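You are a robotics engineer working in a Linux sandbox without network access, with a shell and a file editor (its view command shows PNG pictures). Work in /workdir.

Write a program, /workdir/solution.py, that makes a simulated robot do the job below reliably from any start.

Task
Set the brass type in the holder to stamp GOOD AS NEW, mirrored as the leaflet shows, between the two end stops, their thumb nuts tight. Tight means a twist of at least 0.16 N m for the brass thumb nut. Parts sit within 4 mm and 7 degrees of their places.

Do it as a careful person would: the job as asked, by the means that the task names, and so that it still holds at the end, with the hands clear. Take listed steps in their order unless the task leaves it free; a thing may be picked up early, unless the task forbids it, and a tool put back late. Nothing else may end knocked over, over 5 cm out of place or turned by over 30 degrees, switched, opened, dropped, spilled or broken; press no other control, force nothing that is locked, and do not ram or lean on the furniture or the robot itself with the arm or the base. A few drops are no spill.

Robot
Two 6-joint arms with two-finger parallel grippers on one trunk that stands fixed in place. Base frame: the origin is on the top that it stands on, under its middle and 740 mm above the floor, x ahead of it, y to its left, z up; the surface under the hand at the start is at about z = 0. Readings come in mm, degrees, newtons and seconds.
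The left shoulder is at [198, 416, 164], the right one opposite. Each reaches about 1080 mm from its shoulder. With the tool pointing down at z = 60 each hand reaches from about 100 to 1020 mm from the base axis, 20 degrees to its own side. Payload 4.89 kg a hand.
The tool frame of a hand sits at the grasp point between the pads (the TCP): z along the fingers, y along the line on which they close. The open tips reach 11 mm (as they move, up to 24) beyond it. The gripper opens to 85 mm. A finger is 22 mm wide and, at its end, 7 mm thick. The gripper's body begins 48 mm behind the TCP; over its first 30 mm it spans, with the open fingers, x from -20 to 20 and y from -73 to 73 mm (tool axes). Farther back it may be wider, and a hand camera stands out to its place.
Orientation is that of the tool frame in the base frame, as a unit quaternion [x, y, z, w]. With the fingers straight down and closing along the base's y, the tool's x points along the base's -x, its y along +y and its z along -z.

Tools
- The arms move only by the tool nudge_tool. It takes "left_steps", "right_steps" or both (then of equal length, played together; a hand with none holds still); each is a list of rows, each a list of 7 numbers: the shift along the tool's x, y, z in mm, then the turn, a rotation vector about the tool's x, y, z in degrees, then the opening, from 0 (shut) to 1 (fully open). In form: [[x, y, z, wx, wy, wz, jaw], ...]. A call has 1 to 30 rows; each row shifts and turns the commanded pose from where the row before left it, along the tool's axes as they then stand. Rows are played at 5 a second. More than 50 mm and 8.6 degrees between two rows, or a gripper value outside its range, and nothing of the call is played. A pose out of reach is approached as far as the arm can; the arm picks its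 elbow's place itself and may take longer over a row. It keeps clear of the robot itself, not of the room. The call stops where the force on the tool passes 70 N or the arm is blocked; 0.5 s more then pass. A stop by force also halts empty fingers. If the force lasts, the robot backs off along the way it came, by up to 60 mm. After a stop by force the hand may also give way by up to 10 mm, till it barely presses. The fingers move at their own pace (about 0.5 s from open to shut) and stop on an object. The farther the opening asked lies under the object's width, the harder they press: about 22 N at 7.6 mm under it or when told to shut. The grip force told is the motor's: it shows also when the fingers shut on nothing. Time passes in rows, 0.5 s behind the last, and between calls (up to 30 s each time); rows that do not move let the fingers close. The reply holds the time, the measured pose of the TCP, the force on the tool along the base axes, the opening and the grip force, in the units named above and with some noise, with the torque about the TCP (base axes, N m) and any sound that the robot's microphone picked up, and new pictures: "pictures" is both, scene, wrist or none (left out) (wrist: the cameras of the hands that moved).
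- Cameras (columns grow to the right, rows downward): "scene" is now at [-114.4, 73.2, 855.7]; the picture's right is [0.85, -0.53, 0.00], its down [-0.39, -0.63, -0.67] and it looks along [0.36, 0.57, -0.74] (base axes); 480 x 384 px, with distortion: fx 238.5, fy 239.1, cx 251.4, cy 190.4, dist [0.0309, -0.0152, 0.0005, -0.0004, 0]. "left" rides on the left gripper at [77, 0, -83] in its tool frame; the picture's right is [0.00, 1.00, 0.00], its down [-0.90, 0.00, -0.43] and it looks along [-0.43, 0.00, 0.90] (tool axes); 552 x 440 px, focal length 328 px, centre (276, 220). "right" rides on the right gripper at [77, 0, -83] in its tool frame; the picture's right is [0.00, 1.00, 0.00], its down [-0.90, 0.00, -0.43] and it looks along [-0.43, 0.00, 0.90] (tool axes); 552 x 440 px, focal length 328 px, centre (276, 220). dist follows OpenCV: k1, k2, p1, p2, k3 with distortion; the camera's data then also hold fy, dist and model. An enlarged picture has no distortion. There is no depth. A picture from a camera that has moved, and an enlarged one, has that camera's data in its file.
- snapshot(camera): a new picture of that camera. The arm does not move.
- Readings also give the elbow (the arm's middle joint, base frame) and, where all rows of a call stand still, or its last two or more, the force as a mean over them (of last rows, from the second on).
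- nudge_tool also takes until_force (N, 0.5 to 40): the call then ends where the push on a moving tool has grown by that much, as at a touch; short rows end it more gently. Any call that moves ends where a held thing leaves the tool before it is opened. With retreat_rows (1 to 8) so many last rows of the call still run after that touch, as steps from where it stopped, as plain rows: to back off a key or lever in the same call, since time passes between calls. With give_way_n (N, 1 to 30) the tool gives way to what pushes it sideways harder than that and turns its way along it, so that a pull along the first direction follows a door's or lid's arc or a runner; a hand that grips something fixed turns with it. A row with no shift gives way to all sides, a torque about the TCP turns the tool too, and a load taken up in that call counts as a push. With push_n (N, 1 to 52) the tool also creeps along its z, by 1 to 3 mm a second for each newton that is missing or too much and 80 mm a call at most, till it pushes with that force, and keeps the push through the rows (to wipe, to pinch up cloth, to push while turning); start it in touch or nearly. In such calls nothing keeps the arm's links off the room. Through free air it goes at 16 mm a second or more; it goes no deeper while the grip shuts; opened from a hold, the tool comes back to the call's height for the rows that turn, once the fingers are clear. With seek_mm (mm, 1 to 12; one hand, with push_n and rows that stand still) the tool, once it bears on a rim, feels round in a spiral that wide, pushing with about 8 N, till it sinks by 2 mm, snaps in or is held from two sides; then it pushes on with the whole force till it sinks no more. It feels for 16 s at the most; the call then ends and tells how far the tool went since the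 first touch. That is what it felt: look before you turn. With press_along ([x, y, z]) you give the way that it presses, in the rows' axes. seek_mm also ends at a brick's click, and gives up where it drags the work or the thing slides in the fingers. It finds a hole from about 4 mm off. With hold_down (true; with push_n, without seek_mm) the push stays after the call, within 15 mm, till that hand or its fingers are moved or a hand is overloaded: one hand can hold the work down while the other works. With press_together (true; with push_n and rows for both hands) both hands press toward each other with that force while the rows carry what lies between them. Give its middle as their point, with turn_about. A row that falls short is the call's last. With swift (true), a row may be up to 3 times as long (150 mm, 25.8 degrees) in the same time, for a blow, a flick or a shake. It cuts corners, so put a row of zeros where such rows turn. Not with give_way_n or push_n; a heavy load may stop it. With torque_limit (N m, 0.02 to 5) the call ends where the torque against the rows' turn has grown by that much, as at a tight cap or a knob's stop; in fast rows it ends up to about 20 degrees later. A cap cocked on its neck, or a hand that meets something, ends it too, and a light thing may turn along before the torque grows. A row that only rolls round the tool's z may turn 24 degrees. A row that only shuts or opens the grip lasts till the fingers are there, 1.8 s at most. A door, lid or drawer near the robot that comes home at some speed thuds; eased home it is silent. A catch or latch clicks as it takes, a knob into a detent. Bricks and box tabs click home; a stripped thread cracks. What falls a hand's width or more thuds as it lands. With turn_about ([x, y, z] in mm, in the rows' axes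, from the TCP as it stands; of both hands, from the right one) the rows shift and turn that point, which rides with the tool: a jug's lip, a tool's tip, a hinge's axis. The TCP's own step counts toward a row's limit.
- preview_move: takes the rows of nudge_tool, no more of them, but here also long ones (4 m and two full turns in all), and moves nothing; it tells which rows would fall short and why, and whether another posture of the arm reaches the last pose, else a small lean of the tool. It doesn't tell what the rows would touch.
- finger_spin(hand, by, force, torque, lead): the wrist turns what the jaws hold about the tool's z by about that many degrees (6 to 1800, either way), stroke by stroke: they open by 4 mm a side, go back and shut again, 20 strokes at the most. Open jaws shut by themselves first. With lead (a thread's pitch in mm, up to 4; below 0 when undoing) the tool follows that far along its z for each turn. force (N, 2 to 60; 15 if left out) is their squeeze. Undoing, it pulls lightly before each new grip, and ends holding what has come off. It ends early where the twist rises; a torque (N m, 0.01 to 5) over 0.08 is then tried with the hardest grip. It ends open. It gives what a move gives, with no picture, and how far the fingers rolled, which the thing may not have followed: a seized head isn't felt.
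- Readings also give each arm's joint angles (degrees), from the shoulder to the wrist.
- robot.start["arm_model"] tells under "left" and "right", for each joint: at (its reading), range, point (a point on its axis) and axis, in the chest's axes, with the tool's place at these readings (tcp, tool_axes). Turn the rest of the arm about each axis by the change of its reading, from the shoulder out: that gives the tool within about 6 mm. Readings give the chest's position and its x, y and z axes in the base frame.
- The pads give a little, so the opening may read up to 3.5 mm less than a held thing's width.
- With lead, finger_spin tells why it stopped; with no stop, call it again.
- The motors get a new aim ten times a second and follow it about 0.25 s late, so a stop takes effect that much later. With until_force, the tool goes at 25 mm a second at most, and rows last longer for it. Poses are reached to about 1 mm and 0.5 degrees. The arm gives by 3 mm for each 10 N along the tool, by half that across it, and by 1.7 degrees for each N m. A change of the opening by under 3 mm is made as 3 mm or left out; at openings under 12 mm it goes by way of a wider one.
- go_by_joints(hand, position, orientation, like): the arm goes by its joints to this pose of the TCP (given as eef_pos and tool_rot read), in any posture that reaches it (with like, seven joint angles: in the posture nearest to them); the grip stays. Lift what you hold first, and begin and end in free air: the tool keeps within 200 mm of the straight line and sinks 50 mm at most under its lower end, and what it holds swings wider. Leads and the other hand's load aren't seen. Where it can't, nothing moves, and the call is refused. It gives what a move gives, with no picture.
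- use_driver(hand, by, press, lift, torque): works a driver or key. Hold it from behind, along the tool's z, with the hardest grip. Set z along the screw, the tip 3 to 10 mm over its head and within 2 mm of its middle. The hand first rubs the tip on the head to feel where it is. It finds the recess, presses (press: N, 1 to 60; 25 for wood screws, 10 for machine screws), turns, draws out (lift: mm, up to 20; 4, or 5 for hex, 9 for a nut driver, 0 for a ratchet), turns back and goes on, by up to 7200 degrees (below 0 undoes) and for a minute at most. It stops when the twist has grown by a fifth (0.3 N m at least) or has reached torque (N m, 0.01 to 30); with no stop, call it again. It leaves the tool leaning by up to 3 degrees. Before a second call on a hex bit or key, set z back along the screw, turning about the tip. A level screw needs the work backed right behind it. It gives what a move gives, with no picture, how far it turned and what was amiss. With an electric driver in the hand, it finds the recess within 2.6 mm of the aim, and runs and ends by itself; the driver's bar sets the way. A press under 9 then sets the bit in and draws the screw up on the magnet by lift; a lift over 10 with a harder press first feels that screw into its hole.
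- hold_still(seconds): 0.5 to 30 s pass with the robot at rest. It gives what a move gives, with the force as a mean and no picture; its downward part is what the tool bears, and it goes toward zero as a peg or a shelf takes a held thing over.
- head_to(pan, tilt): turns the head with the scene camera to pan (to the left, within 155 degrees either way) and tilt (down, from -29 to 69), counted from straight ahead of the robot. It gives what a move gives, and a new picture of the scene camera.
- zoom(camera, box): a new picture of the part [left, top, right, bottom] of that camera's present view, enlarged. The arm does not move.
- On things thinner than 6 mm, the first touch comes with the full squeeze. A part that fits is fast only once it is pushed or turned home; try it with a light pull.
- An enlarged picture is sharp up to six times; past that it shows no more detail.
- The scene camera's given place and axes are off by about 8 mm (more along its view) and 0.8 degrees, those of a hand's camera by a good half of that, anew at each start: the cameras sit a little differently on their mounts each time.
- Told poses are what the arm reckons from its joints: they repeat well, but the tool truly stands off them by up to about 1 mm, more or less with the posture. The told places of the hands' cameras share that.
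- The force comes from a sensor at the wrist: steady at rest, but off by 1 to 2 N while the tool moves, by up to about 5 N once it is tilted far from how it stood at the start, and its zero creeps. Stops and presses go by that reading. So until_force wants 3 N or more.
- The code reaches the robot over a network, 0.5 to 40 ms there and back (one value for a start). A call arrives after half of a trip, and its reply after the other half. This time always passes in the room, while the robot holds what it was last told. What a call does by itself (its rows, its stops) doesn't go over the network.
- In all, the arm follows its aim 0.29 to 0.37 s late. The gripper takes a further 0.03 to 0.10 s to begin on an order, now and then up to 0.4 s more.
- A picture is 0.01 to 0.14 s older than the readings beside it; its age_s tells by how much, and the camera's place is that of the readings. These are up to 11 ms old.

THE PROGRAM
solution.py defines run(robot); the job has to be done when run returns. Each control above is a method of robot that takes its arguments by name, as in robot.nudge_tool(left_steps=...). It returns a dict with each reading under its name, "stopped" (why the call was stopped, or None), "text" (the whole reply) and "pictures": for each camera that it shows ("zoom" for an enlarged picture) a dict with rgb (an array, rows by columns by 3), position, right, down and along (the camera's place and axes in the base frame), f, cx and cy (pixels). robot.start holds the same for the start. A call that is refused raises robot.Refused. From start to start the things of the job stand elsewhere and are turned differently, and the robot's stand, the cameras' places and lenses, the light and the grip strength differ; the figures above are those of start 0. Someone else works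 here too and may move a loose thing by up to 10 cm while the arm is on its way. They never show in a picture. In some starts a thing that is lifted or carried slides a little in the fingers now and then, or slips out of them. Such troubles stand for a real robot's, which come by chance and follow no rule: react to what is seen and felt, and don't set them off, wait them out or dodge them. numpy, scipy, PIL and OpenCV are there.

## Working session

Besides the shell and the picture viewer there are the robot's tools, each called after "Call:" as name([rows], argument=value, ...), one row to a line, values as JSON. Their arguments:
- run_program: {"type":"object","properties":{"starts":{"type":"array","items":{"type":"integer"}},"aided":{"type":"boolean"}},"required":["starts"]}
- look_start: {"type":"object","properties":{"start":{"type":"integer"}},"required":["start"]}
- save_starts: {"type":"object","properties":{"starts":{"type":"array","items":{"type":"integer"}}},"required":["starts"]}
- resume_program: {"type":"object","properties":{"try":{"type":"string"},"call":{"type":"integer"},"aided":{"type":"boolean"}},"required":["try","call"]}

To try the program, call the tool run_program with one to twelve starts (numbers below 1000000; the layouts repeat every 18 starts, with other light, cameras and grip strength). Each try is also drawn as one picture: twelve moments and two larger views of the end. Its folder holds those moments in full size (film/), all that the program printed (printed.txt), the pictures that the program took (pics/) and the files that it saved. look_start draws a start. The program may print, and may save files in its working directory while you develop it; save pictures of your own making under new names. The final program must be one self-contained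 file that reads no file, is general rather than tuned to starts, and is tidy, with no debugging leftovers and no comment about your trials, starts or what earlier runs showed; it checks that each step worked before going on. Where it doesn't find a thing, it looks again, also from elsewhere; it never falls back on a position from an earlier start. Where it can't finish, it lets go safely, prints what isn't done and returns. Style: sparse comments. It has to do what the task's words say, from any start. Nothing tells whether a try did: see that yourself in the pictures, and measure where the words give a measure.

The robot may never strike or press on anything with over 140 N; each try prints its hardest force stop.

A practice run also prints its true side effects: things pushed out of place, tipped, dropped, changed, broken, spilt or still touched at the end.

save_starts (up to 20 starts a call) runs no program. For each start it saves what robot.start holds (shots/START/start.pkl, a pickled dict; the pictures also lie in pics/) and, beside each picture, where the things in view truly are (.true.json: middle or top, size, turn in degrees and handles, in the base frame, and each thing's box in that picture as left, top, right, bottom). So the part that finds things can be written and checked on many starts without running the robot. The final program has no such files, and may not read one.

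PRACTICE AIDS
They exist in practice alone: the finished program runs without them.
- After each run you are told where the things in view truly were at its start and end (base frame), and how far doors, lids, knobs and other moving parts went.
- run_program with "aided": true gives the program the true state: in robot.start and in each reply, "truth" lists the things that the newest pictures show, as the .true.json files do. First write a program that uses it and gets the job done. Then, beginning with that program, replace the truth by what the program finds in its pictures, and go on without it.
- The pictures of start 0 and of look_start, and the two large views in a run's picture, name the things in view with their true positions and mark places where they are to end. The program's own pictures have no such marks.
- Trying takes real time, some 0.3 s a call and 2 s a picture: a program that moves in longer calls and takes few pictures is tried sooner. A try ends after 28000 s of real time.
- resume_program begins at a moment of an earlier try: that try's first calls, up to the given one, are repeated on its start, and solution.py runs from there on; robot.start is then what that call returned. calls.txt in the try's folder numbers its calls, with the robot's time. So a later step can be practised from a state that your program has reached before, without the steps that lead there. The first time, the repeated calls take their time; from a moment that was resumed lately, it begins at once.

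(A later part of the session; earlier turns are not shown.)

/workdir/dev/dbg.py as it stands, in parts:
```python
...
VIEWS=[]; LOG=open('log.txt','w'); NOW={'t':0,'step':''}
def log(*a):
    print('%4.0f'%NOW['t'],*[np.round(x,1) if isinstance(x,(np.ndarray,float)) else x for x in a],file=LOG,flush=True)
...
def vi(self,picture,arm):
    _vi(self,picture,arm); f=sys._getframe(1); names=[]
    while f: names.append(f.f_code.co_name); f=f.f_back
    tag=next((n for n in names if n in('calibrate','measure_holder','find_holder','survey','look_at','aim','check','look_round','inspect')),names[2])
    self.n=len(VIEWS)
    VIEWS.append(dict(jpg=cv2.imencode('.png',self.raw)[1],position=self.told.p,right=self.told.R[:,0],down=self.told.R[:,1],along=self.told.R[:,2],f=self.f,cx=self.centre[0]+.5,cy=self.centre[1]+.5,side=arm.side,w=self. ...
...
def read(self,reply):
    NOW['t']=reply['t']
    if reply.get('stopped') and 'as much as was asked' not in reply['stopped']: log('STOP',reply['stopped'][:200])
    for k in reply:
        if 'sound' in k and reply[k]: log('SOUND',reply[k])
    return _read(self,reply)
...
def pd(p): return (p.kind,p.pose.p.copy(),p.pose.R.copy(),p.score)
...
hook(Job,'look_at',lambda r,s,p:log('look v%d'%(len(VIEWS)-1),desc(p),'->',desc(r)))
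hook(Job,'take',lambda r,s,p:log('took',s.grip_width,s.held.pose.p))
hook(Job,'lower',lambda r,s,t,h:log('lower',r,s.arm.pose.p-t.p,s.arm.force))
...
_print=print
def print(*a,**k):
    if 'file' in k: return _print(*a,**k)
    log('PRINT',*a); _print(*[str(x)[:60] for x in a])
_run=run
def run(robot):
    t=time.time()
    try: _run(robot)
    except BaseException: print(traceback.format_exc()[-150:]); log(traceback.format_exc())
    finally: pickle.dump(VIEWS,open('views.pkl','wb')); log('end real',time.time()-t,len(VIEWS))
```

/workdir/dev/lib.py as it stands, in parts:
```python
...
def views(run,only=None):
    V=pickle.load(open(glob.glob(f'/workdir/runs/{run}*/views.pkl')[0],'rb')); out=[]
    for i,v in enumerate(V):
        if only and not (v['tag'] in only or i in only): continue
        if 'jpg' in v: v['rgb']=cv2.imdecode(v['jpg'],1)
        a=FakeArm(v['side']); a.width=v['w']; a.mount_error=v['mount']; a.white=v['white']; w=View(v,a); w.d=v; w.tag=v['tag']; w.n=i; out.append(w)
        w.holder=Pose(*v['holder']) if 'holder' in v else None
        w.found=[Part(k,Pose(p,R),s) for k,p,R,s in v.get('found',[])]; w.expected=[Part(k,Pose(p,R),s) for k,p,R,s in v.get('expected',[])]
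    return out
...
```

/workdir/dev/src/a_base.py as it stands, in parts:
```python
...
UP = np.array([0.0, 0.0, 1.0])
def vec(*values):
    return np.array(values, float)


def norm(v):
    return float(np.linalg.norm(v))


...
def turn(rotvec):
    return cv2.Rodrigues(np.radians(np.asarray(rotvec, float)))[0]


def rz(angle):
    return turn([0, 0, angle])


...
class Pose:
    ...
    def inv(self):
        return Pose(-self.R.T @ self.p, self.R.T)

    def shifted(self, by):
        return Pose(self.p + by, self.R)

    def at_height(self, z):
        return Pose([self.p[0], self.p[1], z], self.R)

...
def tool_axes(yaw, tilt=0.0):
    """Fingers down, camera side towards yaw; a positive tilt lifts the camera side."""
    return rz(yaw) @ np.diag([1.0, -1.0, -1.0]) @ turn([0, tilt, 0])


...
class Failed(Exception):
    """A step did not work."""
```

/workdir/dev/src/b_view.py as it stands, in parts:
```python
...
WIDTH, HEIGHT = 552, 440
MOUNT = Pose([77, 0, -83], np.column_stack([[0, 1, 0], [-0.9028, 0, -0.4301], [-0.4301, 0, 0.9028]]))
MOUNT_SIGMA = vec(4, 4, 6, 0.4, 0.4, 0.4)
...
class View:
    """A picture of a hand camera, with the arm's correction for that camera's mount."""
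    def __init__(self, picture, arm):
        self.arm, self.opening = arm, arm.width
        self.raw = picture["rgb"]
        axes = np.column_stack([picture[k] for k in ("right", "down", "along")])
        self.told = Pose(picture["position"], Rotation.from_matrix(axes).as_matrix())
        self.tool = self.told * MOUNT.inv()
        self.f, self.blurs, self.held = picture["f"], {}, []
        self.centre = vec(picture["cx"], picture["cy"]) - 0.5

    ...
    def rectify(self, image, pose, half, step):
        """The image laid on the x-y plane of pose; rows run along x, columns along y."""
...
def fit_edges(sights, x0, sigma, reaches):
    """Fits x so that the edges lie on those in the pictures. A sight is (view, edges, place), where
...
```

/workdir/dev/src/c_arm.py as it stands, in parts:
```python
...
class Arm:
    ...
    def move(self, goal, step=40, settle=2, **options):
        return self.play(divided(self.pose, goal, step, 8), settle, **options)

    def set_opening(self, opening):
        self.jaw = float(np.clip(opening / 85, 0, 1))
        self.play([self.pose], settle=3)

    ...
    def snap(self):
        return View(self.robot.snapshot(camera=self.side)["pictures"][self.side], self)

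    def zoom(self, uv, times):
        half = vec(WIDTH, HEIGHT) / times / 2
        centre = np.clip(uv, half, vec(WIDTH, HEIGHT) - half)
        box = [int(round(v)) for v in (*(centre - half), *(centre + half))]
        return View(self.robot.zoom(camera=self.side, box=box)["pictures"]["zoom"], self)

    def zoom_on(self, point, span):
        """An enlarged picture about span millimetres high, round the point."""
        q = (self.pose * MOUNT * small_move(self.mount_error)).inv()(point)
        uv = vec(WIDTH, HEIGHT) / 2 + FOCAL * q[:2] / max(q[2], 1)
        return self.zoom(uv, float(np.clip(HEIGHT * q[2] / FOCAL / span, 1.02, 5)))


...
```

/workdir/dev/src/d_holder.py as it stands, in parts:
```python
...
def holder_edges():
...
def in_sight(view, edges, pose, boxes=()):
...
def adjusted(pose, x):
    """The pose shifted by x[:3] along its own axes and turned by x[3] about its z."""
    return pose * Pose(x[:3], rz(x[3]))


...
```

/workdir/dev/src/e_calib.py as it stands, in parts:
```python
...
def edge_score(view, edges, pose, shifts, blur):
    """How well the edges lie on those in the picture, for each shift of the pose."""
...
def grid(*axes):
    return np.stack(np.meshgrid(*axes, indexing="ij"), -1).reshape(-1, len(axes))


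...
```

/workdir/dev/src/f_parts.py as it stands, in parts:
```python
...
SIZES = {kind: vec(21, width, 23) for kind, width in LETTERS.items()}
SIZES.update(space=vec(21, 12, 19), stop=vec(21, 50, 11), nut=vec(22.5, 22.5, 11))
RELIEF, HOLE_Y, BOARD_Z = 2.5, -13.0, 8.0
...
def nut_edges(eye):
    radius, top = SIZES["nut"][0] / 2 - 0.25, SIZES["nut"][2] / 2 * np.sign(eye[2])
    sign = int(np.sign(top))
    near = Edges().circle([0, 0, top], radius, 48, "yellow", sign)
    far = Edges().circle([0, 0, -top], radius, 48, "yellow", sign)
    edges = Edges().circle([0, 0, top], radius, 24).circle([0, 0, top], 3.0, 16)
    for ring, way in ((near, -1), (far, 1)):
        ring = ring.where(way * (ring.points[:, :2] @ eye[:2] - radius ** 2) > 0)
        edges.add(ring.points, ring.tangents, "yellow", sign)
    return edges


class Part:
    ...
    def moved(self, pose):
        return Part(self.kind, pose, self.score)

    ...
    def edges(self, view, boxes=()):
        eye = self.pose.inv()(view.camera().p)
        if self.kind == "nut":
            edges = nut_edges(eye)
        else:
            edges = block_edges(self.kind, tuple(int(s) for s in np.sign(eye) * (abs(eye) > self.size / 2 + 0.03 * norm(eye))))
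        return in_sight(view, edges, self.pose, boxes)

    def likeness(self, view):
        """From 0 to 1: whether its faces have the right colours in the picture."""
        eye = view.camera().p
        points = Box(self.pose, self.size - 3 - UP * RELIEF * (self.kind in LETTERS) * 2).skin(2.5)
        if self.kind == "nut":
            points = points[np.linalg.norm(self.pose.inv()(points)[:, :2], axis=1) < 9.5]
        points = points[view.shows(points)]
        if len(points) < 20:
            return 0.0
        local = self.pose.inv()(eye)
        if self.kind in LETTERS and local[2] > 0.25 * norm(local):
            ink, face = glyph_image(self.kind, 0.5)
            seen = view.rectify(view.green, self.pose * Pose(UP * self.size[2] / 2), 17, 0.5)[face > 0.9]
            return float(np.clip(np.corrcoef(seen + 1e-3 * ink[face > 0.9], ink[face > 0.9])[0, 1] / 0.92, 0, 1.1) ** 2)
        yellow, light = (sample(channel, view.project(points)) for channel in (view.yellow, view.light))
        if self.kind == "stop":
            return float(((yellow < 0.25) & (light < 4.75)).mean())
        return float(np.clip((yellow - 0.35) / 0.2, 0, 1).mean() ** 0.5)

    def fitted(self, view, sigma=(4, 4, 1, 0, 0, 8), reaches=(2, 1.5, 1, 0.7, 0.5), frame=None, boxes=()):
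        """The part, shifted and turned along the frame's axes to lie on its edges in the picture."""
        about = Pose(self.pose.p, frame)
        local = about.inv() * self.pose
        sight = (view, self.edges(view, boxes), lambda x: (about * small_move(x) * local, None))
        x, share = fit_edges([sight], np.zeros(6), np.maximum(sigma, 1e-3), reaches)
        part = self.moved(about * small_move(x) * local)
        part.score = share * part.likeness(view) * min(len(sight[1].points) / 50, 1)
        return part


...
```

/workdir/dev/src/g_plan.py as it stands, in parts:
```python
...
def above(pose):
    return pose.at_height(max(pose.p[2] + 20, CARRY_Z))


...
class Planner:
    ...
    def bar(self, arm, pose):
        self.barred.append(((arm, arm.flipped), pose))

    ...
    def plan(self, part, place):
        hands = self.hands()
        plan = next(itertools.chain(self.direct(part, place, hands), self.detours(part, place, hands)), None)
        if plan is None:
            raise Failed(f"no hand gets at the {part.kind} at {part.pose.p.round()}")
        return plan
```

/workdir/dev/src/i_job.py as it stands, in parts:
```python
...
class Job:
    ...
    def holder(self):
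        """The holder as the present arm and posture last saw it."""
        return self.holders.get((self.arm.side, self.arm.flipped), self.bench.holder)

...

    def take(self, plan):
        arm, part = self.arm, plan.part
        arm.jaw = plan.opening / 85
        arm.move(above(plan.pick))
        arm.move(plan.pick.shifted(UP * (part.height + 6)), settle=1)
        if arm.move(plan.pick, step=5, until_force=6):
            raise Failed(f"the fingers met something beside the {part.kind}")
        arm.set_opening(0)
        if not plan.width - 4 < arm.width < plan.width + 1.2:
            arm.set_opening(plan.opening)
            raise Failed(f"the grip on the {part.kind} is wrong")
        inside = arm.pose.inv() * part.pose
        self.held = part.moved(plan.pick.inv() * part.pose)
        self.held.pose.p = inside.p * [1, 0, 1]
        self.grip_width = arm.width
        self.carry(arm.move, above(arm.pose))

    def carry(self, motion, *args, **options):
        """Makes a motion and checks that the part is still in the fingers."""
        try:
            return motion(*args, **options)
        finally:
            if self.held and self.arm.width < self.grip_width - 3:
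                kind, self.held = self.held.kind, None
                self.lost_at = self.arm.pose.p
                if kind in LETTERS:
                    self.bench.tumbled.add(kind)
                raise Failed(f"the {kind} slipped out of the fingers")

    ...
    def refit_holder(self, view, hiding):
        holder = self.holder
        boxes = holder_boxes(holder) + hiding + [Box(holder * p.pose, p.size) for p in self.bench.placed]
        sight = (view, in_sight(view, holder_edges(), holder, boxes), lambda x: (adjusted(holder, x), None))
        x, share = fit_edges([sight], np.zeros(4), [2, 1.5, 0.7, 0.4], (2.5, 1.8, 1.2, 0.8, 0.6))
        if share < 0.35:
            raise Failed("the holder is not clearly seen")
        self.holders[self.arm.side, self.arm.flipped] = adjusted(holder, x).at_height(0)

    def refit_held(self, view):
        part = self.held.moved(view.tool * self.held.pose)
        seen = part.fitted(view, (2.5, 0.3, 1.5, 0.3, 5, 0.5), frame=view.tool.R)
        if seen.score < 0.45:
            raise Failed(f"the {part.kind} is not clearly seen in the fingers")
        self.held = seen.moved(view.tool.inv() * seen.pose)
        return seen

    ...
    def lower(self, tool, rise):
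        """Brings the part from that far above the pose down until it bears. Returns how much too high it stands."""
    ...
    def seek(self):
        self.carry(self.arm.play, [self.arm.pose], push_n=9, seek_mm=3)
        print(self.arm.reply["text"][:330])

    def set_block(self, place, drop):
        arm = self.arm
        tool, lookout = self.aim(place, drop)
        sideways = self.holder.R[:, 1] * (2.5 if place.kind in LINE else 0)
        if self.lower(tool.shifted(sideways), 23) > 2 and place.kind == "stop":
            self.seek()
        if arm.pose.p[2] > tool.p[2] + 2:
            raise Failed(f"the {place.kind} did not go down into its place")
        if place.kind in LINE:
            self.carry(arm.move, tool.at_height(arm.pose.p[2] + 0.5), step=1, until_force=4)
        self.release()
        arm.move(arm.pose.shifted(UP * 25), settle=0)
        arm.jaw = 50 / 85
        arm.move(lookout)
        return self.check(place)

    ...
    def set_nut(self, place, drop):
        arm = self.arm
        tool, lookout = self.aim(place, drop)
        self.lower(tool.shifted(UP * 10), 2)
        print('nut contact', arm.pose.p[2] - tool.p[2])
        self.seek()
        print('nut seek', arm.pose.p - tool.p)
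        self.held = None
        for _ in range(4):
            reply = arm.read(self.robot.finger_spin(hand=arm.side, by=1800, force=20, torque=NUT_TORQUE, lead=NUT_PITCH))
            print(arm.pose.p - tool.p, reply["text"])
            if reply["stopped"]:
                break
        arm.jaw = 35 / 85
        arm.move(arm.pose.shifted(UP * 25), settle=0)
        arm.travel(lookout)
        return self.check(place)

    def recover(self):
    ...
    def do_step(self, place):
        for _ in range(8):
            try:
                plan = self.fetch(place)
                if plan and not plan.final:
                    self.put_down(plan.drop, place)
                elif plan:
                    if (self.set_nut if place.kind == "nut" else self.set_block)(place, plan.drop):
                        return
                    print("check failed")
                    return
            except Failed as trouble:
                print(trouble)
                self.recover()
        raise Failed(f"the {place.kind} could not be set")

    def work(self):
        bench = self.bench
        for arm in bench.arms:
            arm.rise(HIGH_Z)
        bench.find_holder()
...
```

```bash
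cd /workdir/dev
python3 - <<'E'
p='src/b_view.py'; s=open(p).read()
s=s.replace('''        self.told = Pose(picture["position"], Rotation.from_matrix(axes).as_matrix())
        self.tool = self.told * MOUNT.inv()
''','''        self.tool = Pose(arm.pose.p, Rotation.from_matrix(axes @ MOUNT.R.T).as_matrix())
        self.told = self.tool * MOUNT
''')
s=s.replace("MOUNT = Pose([77, 0, -83], np.column_stack([[0, 1, 0], [-0.9028, 0, -0.4301], [-0.4301, 0, 0.9028]]))","MOUNT = Pose([77, 0, -83], turn([0, -25.47, 0]) @ rz(90))")
open(p,'w').write(s)
p='lib.py'; s=open(p).read()
s=s.replace("a.white=v['white']; w=View","a.white=v['white']; a.pose=Pose(v['position'],np.column_stack([v[k] for k in('right','down','along')]))*MOUNT.inv(); w=View"); open(p,'w').write(s)

p='src/c_arm.py'; s=open(p).read()
s=s.replace('View(self.robot.snapshot(camera=self.side)["pictures"]','View(self.read(self.robot.snapshot(camera=self.side))["pictures"]')
s=s.replace('View(self.robot.zoom(camera=self.side, box=box)["pictures"]','View(self.read(self.robot.zoom(camera=self.side, box=box))["pictures"]')
open(p,'w').write(s)

p='src/f_parts.py'; s=open(p).read()
s=s.replace("nut=vec(22.5, 22.5, 11)","nut=vec(23.3, 23.3, 11)").replace('SIZES["nut"][0] / 2 - 0.25,','SIZES["nut"][0] / 2,')
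s=s.replace('''            seen = view.rectify(view.green, self.pose * Pose(UP * self.size[2] / 2), 17, 0.5)[face > 0.9]''','''            seen = view.rectify(view.light, self.pose * Pose(UP * (self.size[2] / 2 - 0.6)), 17, 0.5)[face > 0.9]''')
s=s.replace("seen + 1e-3 * ink","seen + 1e-4 * ink")
s=s.replace('''    def fitted(self, view''','''    def slid(self, view, reach, boxes=()):
        """The part, shifted over the level to where its edges match best."""
        steps = np.arange(-reach, reach + 0.1)
        shifts = grid(steps, steps, [0])
        return self.moved(self.pose.shifted(shifts[edge_score(view, self.edges(view, boxes), self.pose, shifts, 0.8).argmax()]))

    def fitted(self, view''')
open(p,'w').write(s)

p='src/i_job.py'; s=open(p).read()
a=s.index("    def take("); b=s.index("    def carry(")
s=s[:a]+'''    def take(self, plan):
        arm, part, pick = self.arm, plan.part, plan.pick
        arm.jaw = max(plan.opening, 40) / 85
        arm.move(pick.shifted(UP * (part.height + 8)))
        seen = part.fitted(arm.zoom_on(part.pose.p, 60), (2, 2, 0.6, 0, 0, 3))
        if seen.score < 0.3:
            raise Failed(f"the {part.kind} has been moved")
        pick, part = pick.shifted((seen.pose.p - part.pose.p) * [1, 1, 0]), part.moved(seen.pose.at_height(part.pose.p[2]))
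        arm.jaw = plan.opening / 85
        arm.move(pick.shifted(UP * (part.height + 4)), settle=1)
        if arm.move(pick, step=5, until_force=6):
            raise Failed(f"the fingers met something beside the {part.kind}")
        if norm(arm.pose.p - pick.p) > 1.3:
            arm.move(pick, until_force=6)
        if norm(arm.pose.p - pick.p) > 1.8:
            self.planner.bar(arm, pick)
            raise Failed(f"the hand does not get down to the {part.kind}")
        arm.set_opening(0)
        if not plan.width - 4 < arm.width < plan.width + 1.2:
            arm.set_opening(plan.opening)
            raise Failed(f"the grip on the {part.kind} is wrong")
        self.held = part.moved(Pose((arm.pose.inv() * part.pose).p * [1, 0, 1], plan.pick.R.T @ plan.part.pose.R))
        self.grip_width = arm.width
        self.carry(arm.move, above(arm.pose))

'''+s[b:]
s=s.replace('''        sight = (view, in_sight(view, holder_edges(), holder, boxes), lambda x: (adjusted(holder, x), None))
        x, share = fit_edges([sight], np.zeros(4), [2, 1.5, 0.7, 0.4], (2.5, 1.8, 1.2, 0.8, 0.6))
''','''        edges = in_sight(view, holder_edges(), holder, boxes)
        across = np.arange(-5, 5.1, 0.5)
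        shift = across[edge_score(view, edges, holder, across[:, None] * holder.R[:, 0], 0.5).argmax()]
        sight = (view, edges, lambda x: (adjusted(holder, x), None))
        x, share = fit_edges([sight], vec(shift, 0, 0, 0), [2, 1.5, 0.7, 0.4], (2.5, 1.8, 1.2, 0.8, 0.6))
''')
s=s.replace("if seen.score < 0.45:\n            raise Failed(f\"the {part.kind} is not clearly","if seen.score < 0.3:\n            raise Failed(f\"the {part.kind} is not clearly")
s=s.replace("        self.lower(tool.shifted(UP * 10), 2)\n","        self.lower(tool.shifted(UP * 6), 6)\n")
s=s.replace("        self.seek()\n        print('nut seek'","        if arm.pose.p[2] > tool.p[2] + 8:\n            self.seek()\n        print('nut seek'")
s=s.replace('''        print(self.arm.reply["text"][:330])\n''','''        print('seek', self.arm.reply["stopped"])\n''')
s=s.replace('print(arm.pose.p - tool.p, reply["text"])','print(arm.pose.p - tool.p, reply["text"][reply["text"].find("fingers rolled"):].replace("\\n"," "), arm.torque)')
s=s.replace('''                print(trouble)
                self.recover()
''','''                print(trouble)
                for _ in range(3):
                    try:
                        self.recover()
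                        break
                    except Failed as trouble:
                        print(trouble)
''')
open(p,'w').write(s)
p='dbg.py'; s=open(p).read()
s=s.replace("'look_at','aim',","'look_at','take','put_down','aim',")
s=s.replace("log('took',s.grip_width,s.held.pose.p))","(log('took v%d'%(len(VIEWS)-1),s.grip_width,s.held.pose.p,'s%.2f'%NOW['fit'].score,NOW['x'][:3]),VIEWS[-1].update(found=[pd(NOW['fit'])])))")
s=s.replace("log('PRINT',*a); _print(*[str(x)[:60] for x in a])","log('PRINT',*a)")
s=s.replace("except BaseException: print(traceback.format_exc()[-150:]); log(traceback.format_exc())","except BaseException: _print(traceback.format_exc()[-100:]); log(traceback.format_exc())")
open(p,'w').write(s)
E
cat > t9.py <<'E'
from lib import *
print(MOUNT.R.round(4))
for v in views('010_start2',[63,66])+views('010_start8',[84,87]):
    for yaw in(90,270):
        p=Part('G',v.tool*Pose([1 if v.n<80 else -3,0,25.],tool_axes(yaw).T)); q=p.fitted(v,(2.5,.3,1.5,.3,5,.5),frame=v.tool.R); print(v.n,round(q.score,2),round(q.likeness(v),2))
E
python3 t9.py; ./mk.sh
```

```text
[[ 0.     -0.9028 -0.43  ]
 [ 1.      0.      0.    ]
 [ 0.     -0.43    0.9028]]
63 0.11 0.17
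63 0.64 0.71
66 0.11 0.19
66 0.68 0.74
84 0.54 0.65
84 0.11 0.2
87 0.59 0.64
87 0.09 0.19
1665 ../solution.py
```

Call:
run_program(starts=[8,3,4,11])

```text
start 8: the program ran to its end; ended at 17 s after 10 calls; force stops 0; side effects: none; picture: runs/011_start8/film.png
truly, at the start (base frame, mm): letter g type middle [315.0, 336.0, 20.0], turned -93.0 degrees; letter o type middle [235.0, -172.0, 20.0], turned -100.0 degrees; letter o type middle [372.0, 386.0, 20.0], turned -93.0 degrees; letter d type middle [297.0, -129.0, 20.0], turned -100.0 degrees; blank type space middle [119.0, 250.0, 10.0], turned -124.0 degrees; letter a type middle [264.0, 393.0, 20.0], turned -93.0 degrees; letter s type middle [341.0, -191.0, 20.0], turned -100.0 degrees; blank type space middle [330.0, 98.0, 10.0], turned -71.0 degrees; letter n type middle [261.0, 339.0, 20.0], turned -93.0 degrees; letter e type middle [288.0, -182.0, 20.0], turned -100.0 degrees; letter w type middle [305.0, 403.0, 20.0], turned 138.0 degrees; black end stop middle [427.0, -2.0, 6.0], turned -112.0 degrees; black end stop middle [419.0, 176.0, 6.0], turned 100.0 degrees; brass thumb nut middle [356.0, 180.0, 6.0], turned -10.0 degrees; brass thumb nut middle [406.0, 119.0, 6.0], turned -77.0 degrees; leaflet middle [585.0, 139.0, 133.0], turned -90.0 degrees
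truly, at the end (base frame, mm): letter g type middle [315.0, 336.0, 20.0], turned -93.0 degrees; letter o type middle [235.0, -172.0, 20.0], turned -100.0 degrees; letter o type middle [372.0, 386.0, 20.0], turned -93.0 degrees; letter d type middle [297.0, -129.0, 20.0], turned -100.0 degrees; blank type space middle [119.0, 250.0, 10.0], turned -124.0 degrees; letter a type middle [264.0, 393.0, 20.0], turned -93.0 degrees; letter s type middle [341.0, -191.0, 20.0], turned -100.0 degrees; blank type space middle [330.0, 98.0, 10.0], turned -71.0 degrees; letter n type middle [261.0, 339.0, 20.0], turned -93.0 degrees; letter e type middle [288.0, -182.0, 20.0], turned -100.0 degrees; letter w type middle [305.0, 403.0, 20.0], turned 138.0 degrees; black end stop middle [427.0, -2.0, 6.0], turned -112.0 degrees; black end stop middle [419.0, 176.0, 6.0], turned 100.0 degrees; brass thumb nut middle [356.0, 180.0, 6.0], turned -10.0 degrees; brass thumb nut middle [406.0, 119.0, 6.0], turned -77.0 degrees; leaflet middle [585.0, 139.0, 133.0], turned -90.0 degrees
ile "solution.py", line 1616, in read
    NOW['t']=reply['t']
             ~~~~~^^^^^
KeyError: 't'

start 3: the program ran to its end; ended at 18 s after 10 calls; force stops 0; side effects: none; picture: runs/011_start3/film.png
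truly, at the start (base frame, mm): letter g type middle [255.0, 364.0, 20.0], turned -76.0 degrees; letter o type middle [147.0, -181.0, 20.0], turned -95.0 degrees; letter o type middle [303.0, 420.0, 20.0], turned -99.0 degrees; letter d type middle [206.0, -132.0, 20.0], turned -95.0 degrees; blank type space middle [462.0, 65.0, 10.0], turned -164.0 degrees; letter s type middle [255.0, -190.0, 20.0], turned -95.0 degrees; blank type space middle [164.0, 112.0, 10.0], turned -31.0 degrees; letter n type middle [205.0, 390.0, 20.0], turned -179.0 degrees; letter e type middle [201.0, -185.0, 20.0], turned -95.0 degrees; letter w type middle [250.0, 429.0, 20.0], turned -99.0 degrees; black end stop middle [416.0, -4.0, 6.0], turned -111.0 degrees; black end stop middle [379.0, 224.0, 6.0], turned 75.0 degrees; brass thumb nut middle [398.0, 77.0, 6.0], turned -88.0 degrees; brass thumb nut middle [360.0, 136.0, 6.0], turned -117.0 degrees; leaflet middle [585.0, 121.0, 133.0], turned -90.0 degrees; letter l type middle [313.0, -141.0, 20.0], turned -95.0 degrees
truly, at the end (base frame, mm): letter g type middle [255.0, 364.0, 20.0], turned -76.0 degrees; letter o type middle [147.0, -181.0, 20.0], turned -95.0 degrees; letter o type middle [303.0, 420.0, 20.0], turned -99.0 degrees; letter d type middle [206.0, -132.0, 20.0], turned -95.0 degrees; blank type space middle [462.0, 65.0, 10.0], turned -164.0 degrees; letter a type middle [197.0, 437.0, 20.0], turned -99.0 degrees; letter s type middle [255.0, -190.0, 20.0], turned -95.0 degrees; blank type space middle [164.0, 112.0, 10.0], turned -31.0 degrees; letter n type middle [205.0, 390.0, 20.0], turned -179.0 degrees; letter e type middle [201.0, -185.0, 20.0], turned -95.0 degrees; letter w type middle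 [250.0, 429.0, 20.0], turned -99.0 degrees; black end stop middle [416.0, -4.0, 6.0], turned -111.0 degrees; black end stop middle [379.0, 224.0, 6.0], turned 75.0 degrees; brass thumb nut middle [398.0, 77.0, 6.0], turned -88.0 degrees; brass thumb nut middle [360.0, 136.0, 6.0], turned -117.0 degrees; leaflet middle [585.0, 121.0, 133.0], turned -90.0 degrees
ile "solution.py", line 1616, in read
    NOW['t']=reply['t']
             ~~~~~^^^^^
KeyError: 't'

start 4: the program ran to its end; ended at 17 s after 10 calls; force stops 0; side effects: none; picture: runs/011_start4/film.png
truly, at the start (base frame, mm): letter g type middle [245.0, 352.0, 20.0], turned -124.0 degrees; letter o type middle [209.0, -161.0, 20.0], turned 130.0 degrees; letter o type middle [306.0, 427.0, 20.0], turned -88.0 degrees; letter d type middle [254.0, -96.0, 20.0], turned -87.0 degrees; blank type space middle [434.0, 493.0, 10.0], turned 159.0 degrees; letter s type middle [311.0, -147.0, 20.0], turned -87.0 degrees; blank type space middle [201.0, 67.0, 10.0], turned -31.0 degrees; letter e type middle [257.0, -149.0, 20.0], turned -87.0 degrees; letter w type middle [252.0, 424.0, 20.0], turned -88.0 degrees; black end stop middle [416.0, 25.0, 6.0], turned -88.0 degrees; black end stop middle [390.0, 282.0, 6.0], turned 138.0 degrees; brass thumb nut middle [399.0, 120.0, 6.0], turned -21.0 degrees; brass thumb nut middle [405.0, 221.0, 6.0], turned 14.0 degrees; leaflet middle [549.0, 249.0, 133.0], turned -90.0 degrees; letter l type middle [362.0, -90.0, 20.0], turned -87.0 degrees; dark heel lift middle [369.0, -244.0, 5.0], turned -80.0 degrees
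truly, at the end (base frame, mm): letter g type middle [245.0, 352.0, 20.0], turned -124.0 degrees; letter o type middle [209.0, -161.0, 20.0], turned 130.0 degrees; letter o type middle [306.0, 427.0, 20.0], turned -88.0 degrees; letter d type middle [254.0, -96.0, 20.0], turned -87.0 degrees; blank type space middle [434.0, 493.0, 10.0], turned 159.0 degrees; letter a type middle [216.0, 422.0, 20.0], turned -170.0 degrees; letter s type middle [311.0, -147.0, 20.0], turned -87.0 degrees; blank type space middle [201.0, 67.0, 10.0], turned -31.0 degrees; letter n type middle [201.0, 368.0, 20.0], turned -88.0 degrees; letter e type middle [257.0, -149.0, 20.0], turned -87.0 degrees; letter w type middle [252.0, 424.0, 20.0], turned -88.0 degrees; black end stop middle [416.0, 25.0, 6.0], turned -88.0 degrees; black end stop middle [390.0, 282.0, 6.0], turned 138.0 degrees; brass thumb nut middle [399.0, 120.0, 6.0], turned -21.0 degrees; brass thumb nut middle [405.0, 221.0, 6.0], turned 14.0 degrees; leaflet middle [549.0, 249.0, 133.0], turned -90.0 degrees
ile "solution.py", line 1616, in read
    NOW['t']=reply['t']
             ~~~~~^^^^^
KeyError: 't'

start 11: the program ran to its end; ended at 17 s after 10 calls; force stops 0; side effects: none; picture: runs/011_start11/film.png
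truly, at the start (base frame, mm): letter g type middle [245.0, 353.0, 20.0], turned -89.0 degrees; letter o type middle [254.0, -189.0, 20.0], turned -95.0 degrees; letter o type middle [298.0, 408.0, 20.0], turned -89.0 degrees; letter d type middle [316.0, -153.0, 20.0], turned -42.0 degrees; blank type space middle [414.0, 110.0, 10.0], turned 29.0 degrees; letter a type middle [203.0, 421.0, 20.0], turned -118.0 degrees; letter s type middle [362.0, -197.0, 20.0], turned -95.0 degrees; blank type space middle [432.0, 25.0, 10.0], turned -69.0 degrees; letter n type middle [191.0, 352.0, 20.0], turned -89.0 degrees; letter e type middle [308.0, -193.0, 20.0], turned -95.0 degrees; letter w type middle [244.0, 407.0, 20.0], turned -89.0 degrees; black end stop middle [397.0, 10.0, 6.0], turned 87.0 degrees; black end stop middle [364.0, 222.0, 6.0], turned 97.0 degrees; brass thumb nut middle [335.0, 58.0, 6.0], turned -111.0 degrees; brass thumb nut middle [342.0, 161.0, 6.0], turned -70.0 degrees; leaflet middle [583.0, 100.0, 133.0], turned -90.0 degrees
truly, at the end (base frame, mm): letter g type middle [245.0, 353.0, 20.0], turned -89.0 degrees; letter o type middle [254.0, -189.0, 20.0], turned -95.0 degrees; letter o type middle [298.0, 408.0, 20.0], turned -89.0 degrees; letter d type middle [316.0, -153.0, 20.0], turned -42.0 degrees; blank type space middle [414.0, 110.0, 10.0], turned 29.0 degrees; letter a type middle [203.0, 421.0, 20.0], turned -118.0 degrees; letter s type middle [362.0, -197.0, 20.0], turned -95.0 degrees; blank type space middle [432.0, 25.0, 10.0], turned -69.0 degrees; letter n type middle [191.0, 352.0, 20.0], turned -89.0 degrees; letter e type middle [308.0, -193.0, 20.0], turned -95.0 degrees; letter w type middle [244.0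, 407.0, 20.0], turned -89.0 degrees; black end stop middle [397.0, 10.0, 6.0], turned 87.0 degrees; black end stop middle [364.0, 222.0, 6.0], turned 97.0 degrees; brass thumb nut middle [335.0, 58.0, 6.0], turned -111.0 degrees; brass thumb nut middle [342.0, 161.0, 6.0], turned -70.0 degrees; leaflet middle [583.0, 100.0, 133.0], turned -90.0 degrees
ile "solution.py", line 1616, in read
    NOW['t']=reply['t']
             ~~~~~^^^^^
KeyError: 't'
```

```bash
cd /workdir/dev; ls; wc -l src/*; cat mk.sh
```

```text
ba0.py
cal.py
cal_008_start2.pkl
cal_008_start5.pkl
cal_008_start8.pkl
dbg.py
fing.py
fing2.py
geo.py
gly.pkl
gly.py
gly2.py
gly3.py
glyphs.txt
lib.py
m1.png
m2.png
mk.sh
mont.py
polys.pkl
show.py
src
t1.py
t2.py
t3.py
t4.py
t5.py
t6.py
t7.py
t8.py
t9.py
v.py
x0.py
x1.py
   78 src/a_base.py
  253 src/b_view.py
  230 src/c_arm.py
   82 src/d_holder.py
   78 src/e_calib.py
  302 src/f_parts.py
  160 src/g_plan.py
  136 src/h_bench.py
  278 src/i_job.py
 1597 total
#!/bin/sh
cd /workdir/dev; if [ "$1" = final ]; then cat src/*.py > ../solution.py; else cat src/*.py dbg.py $1 > ../solution.py; fi; python3 -m py_compile ../solution.py; wc -l ../solution.py
```

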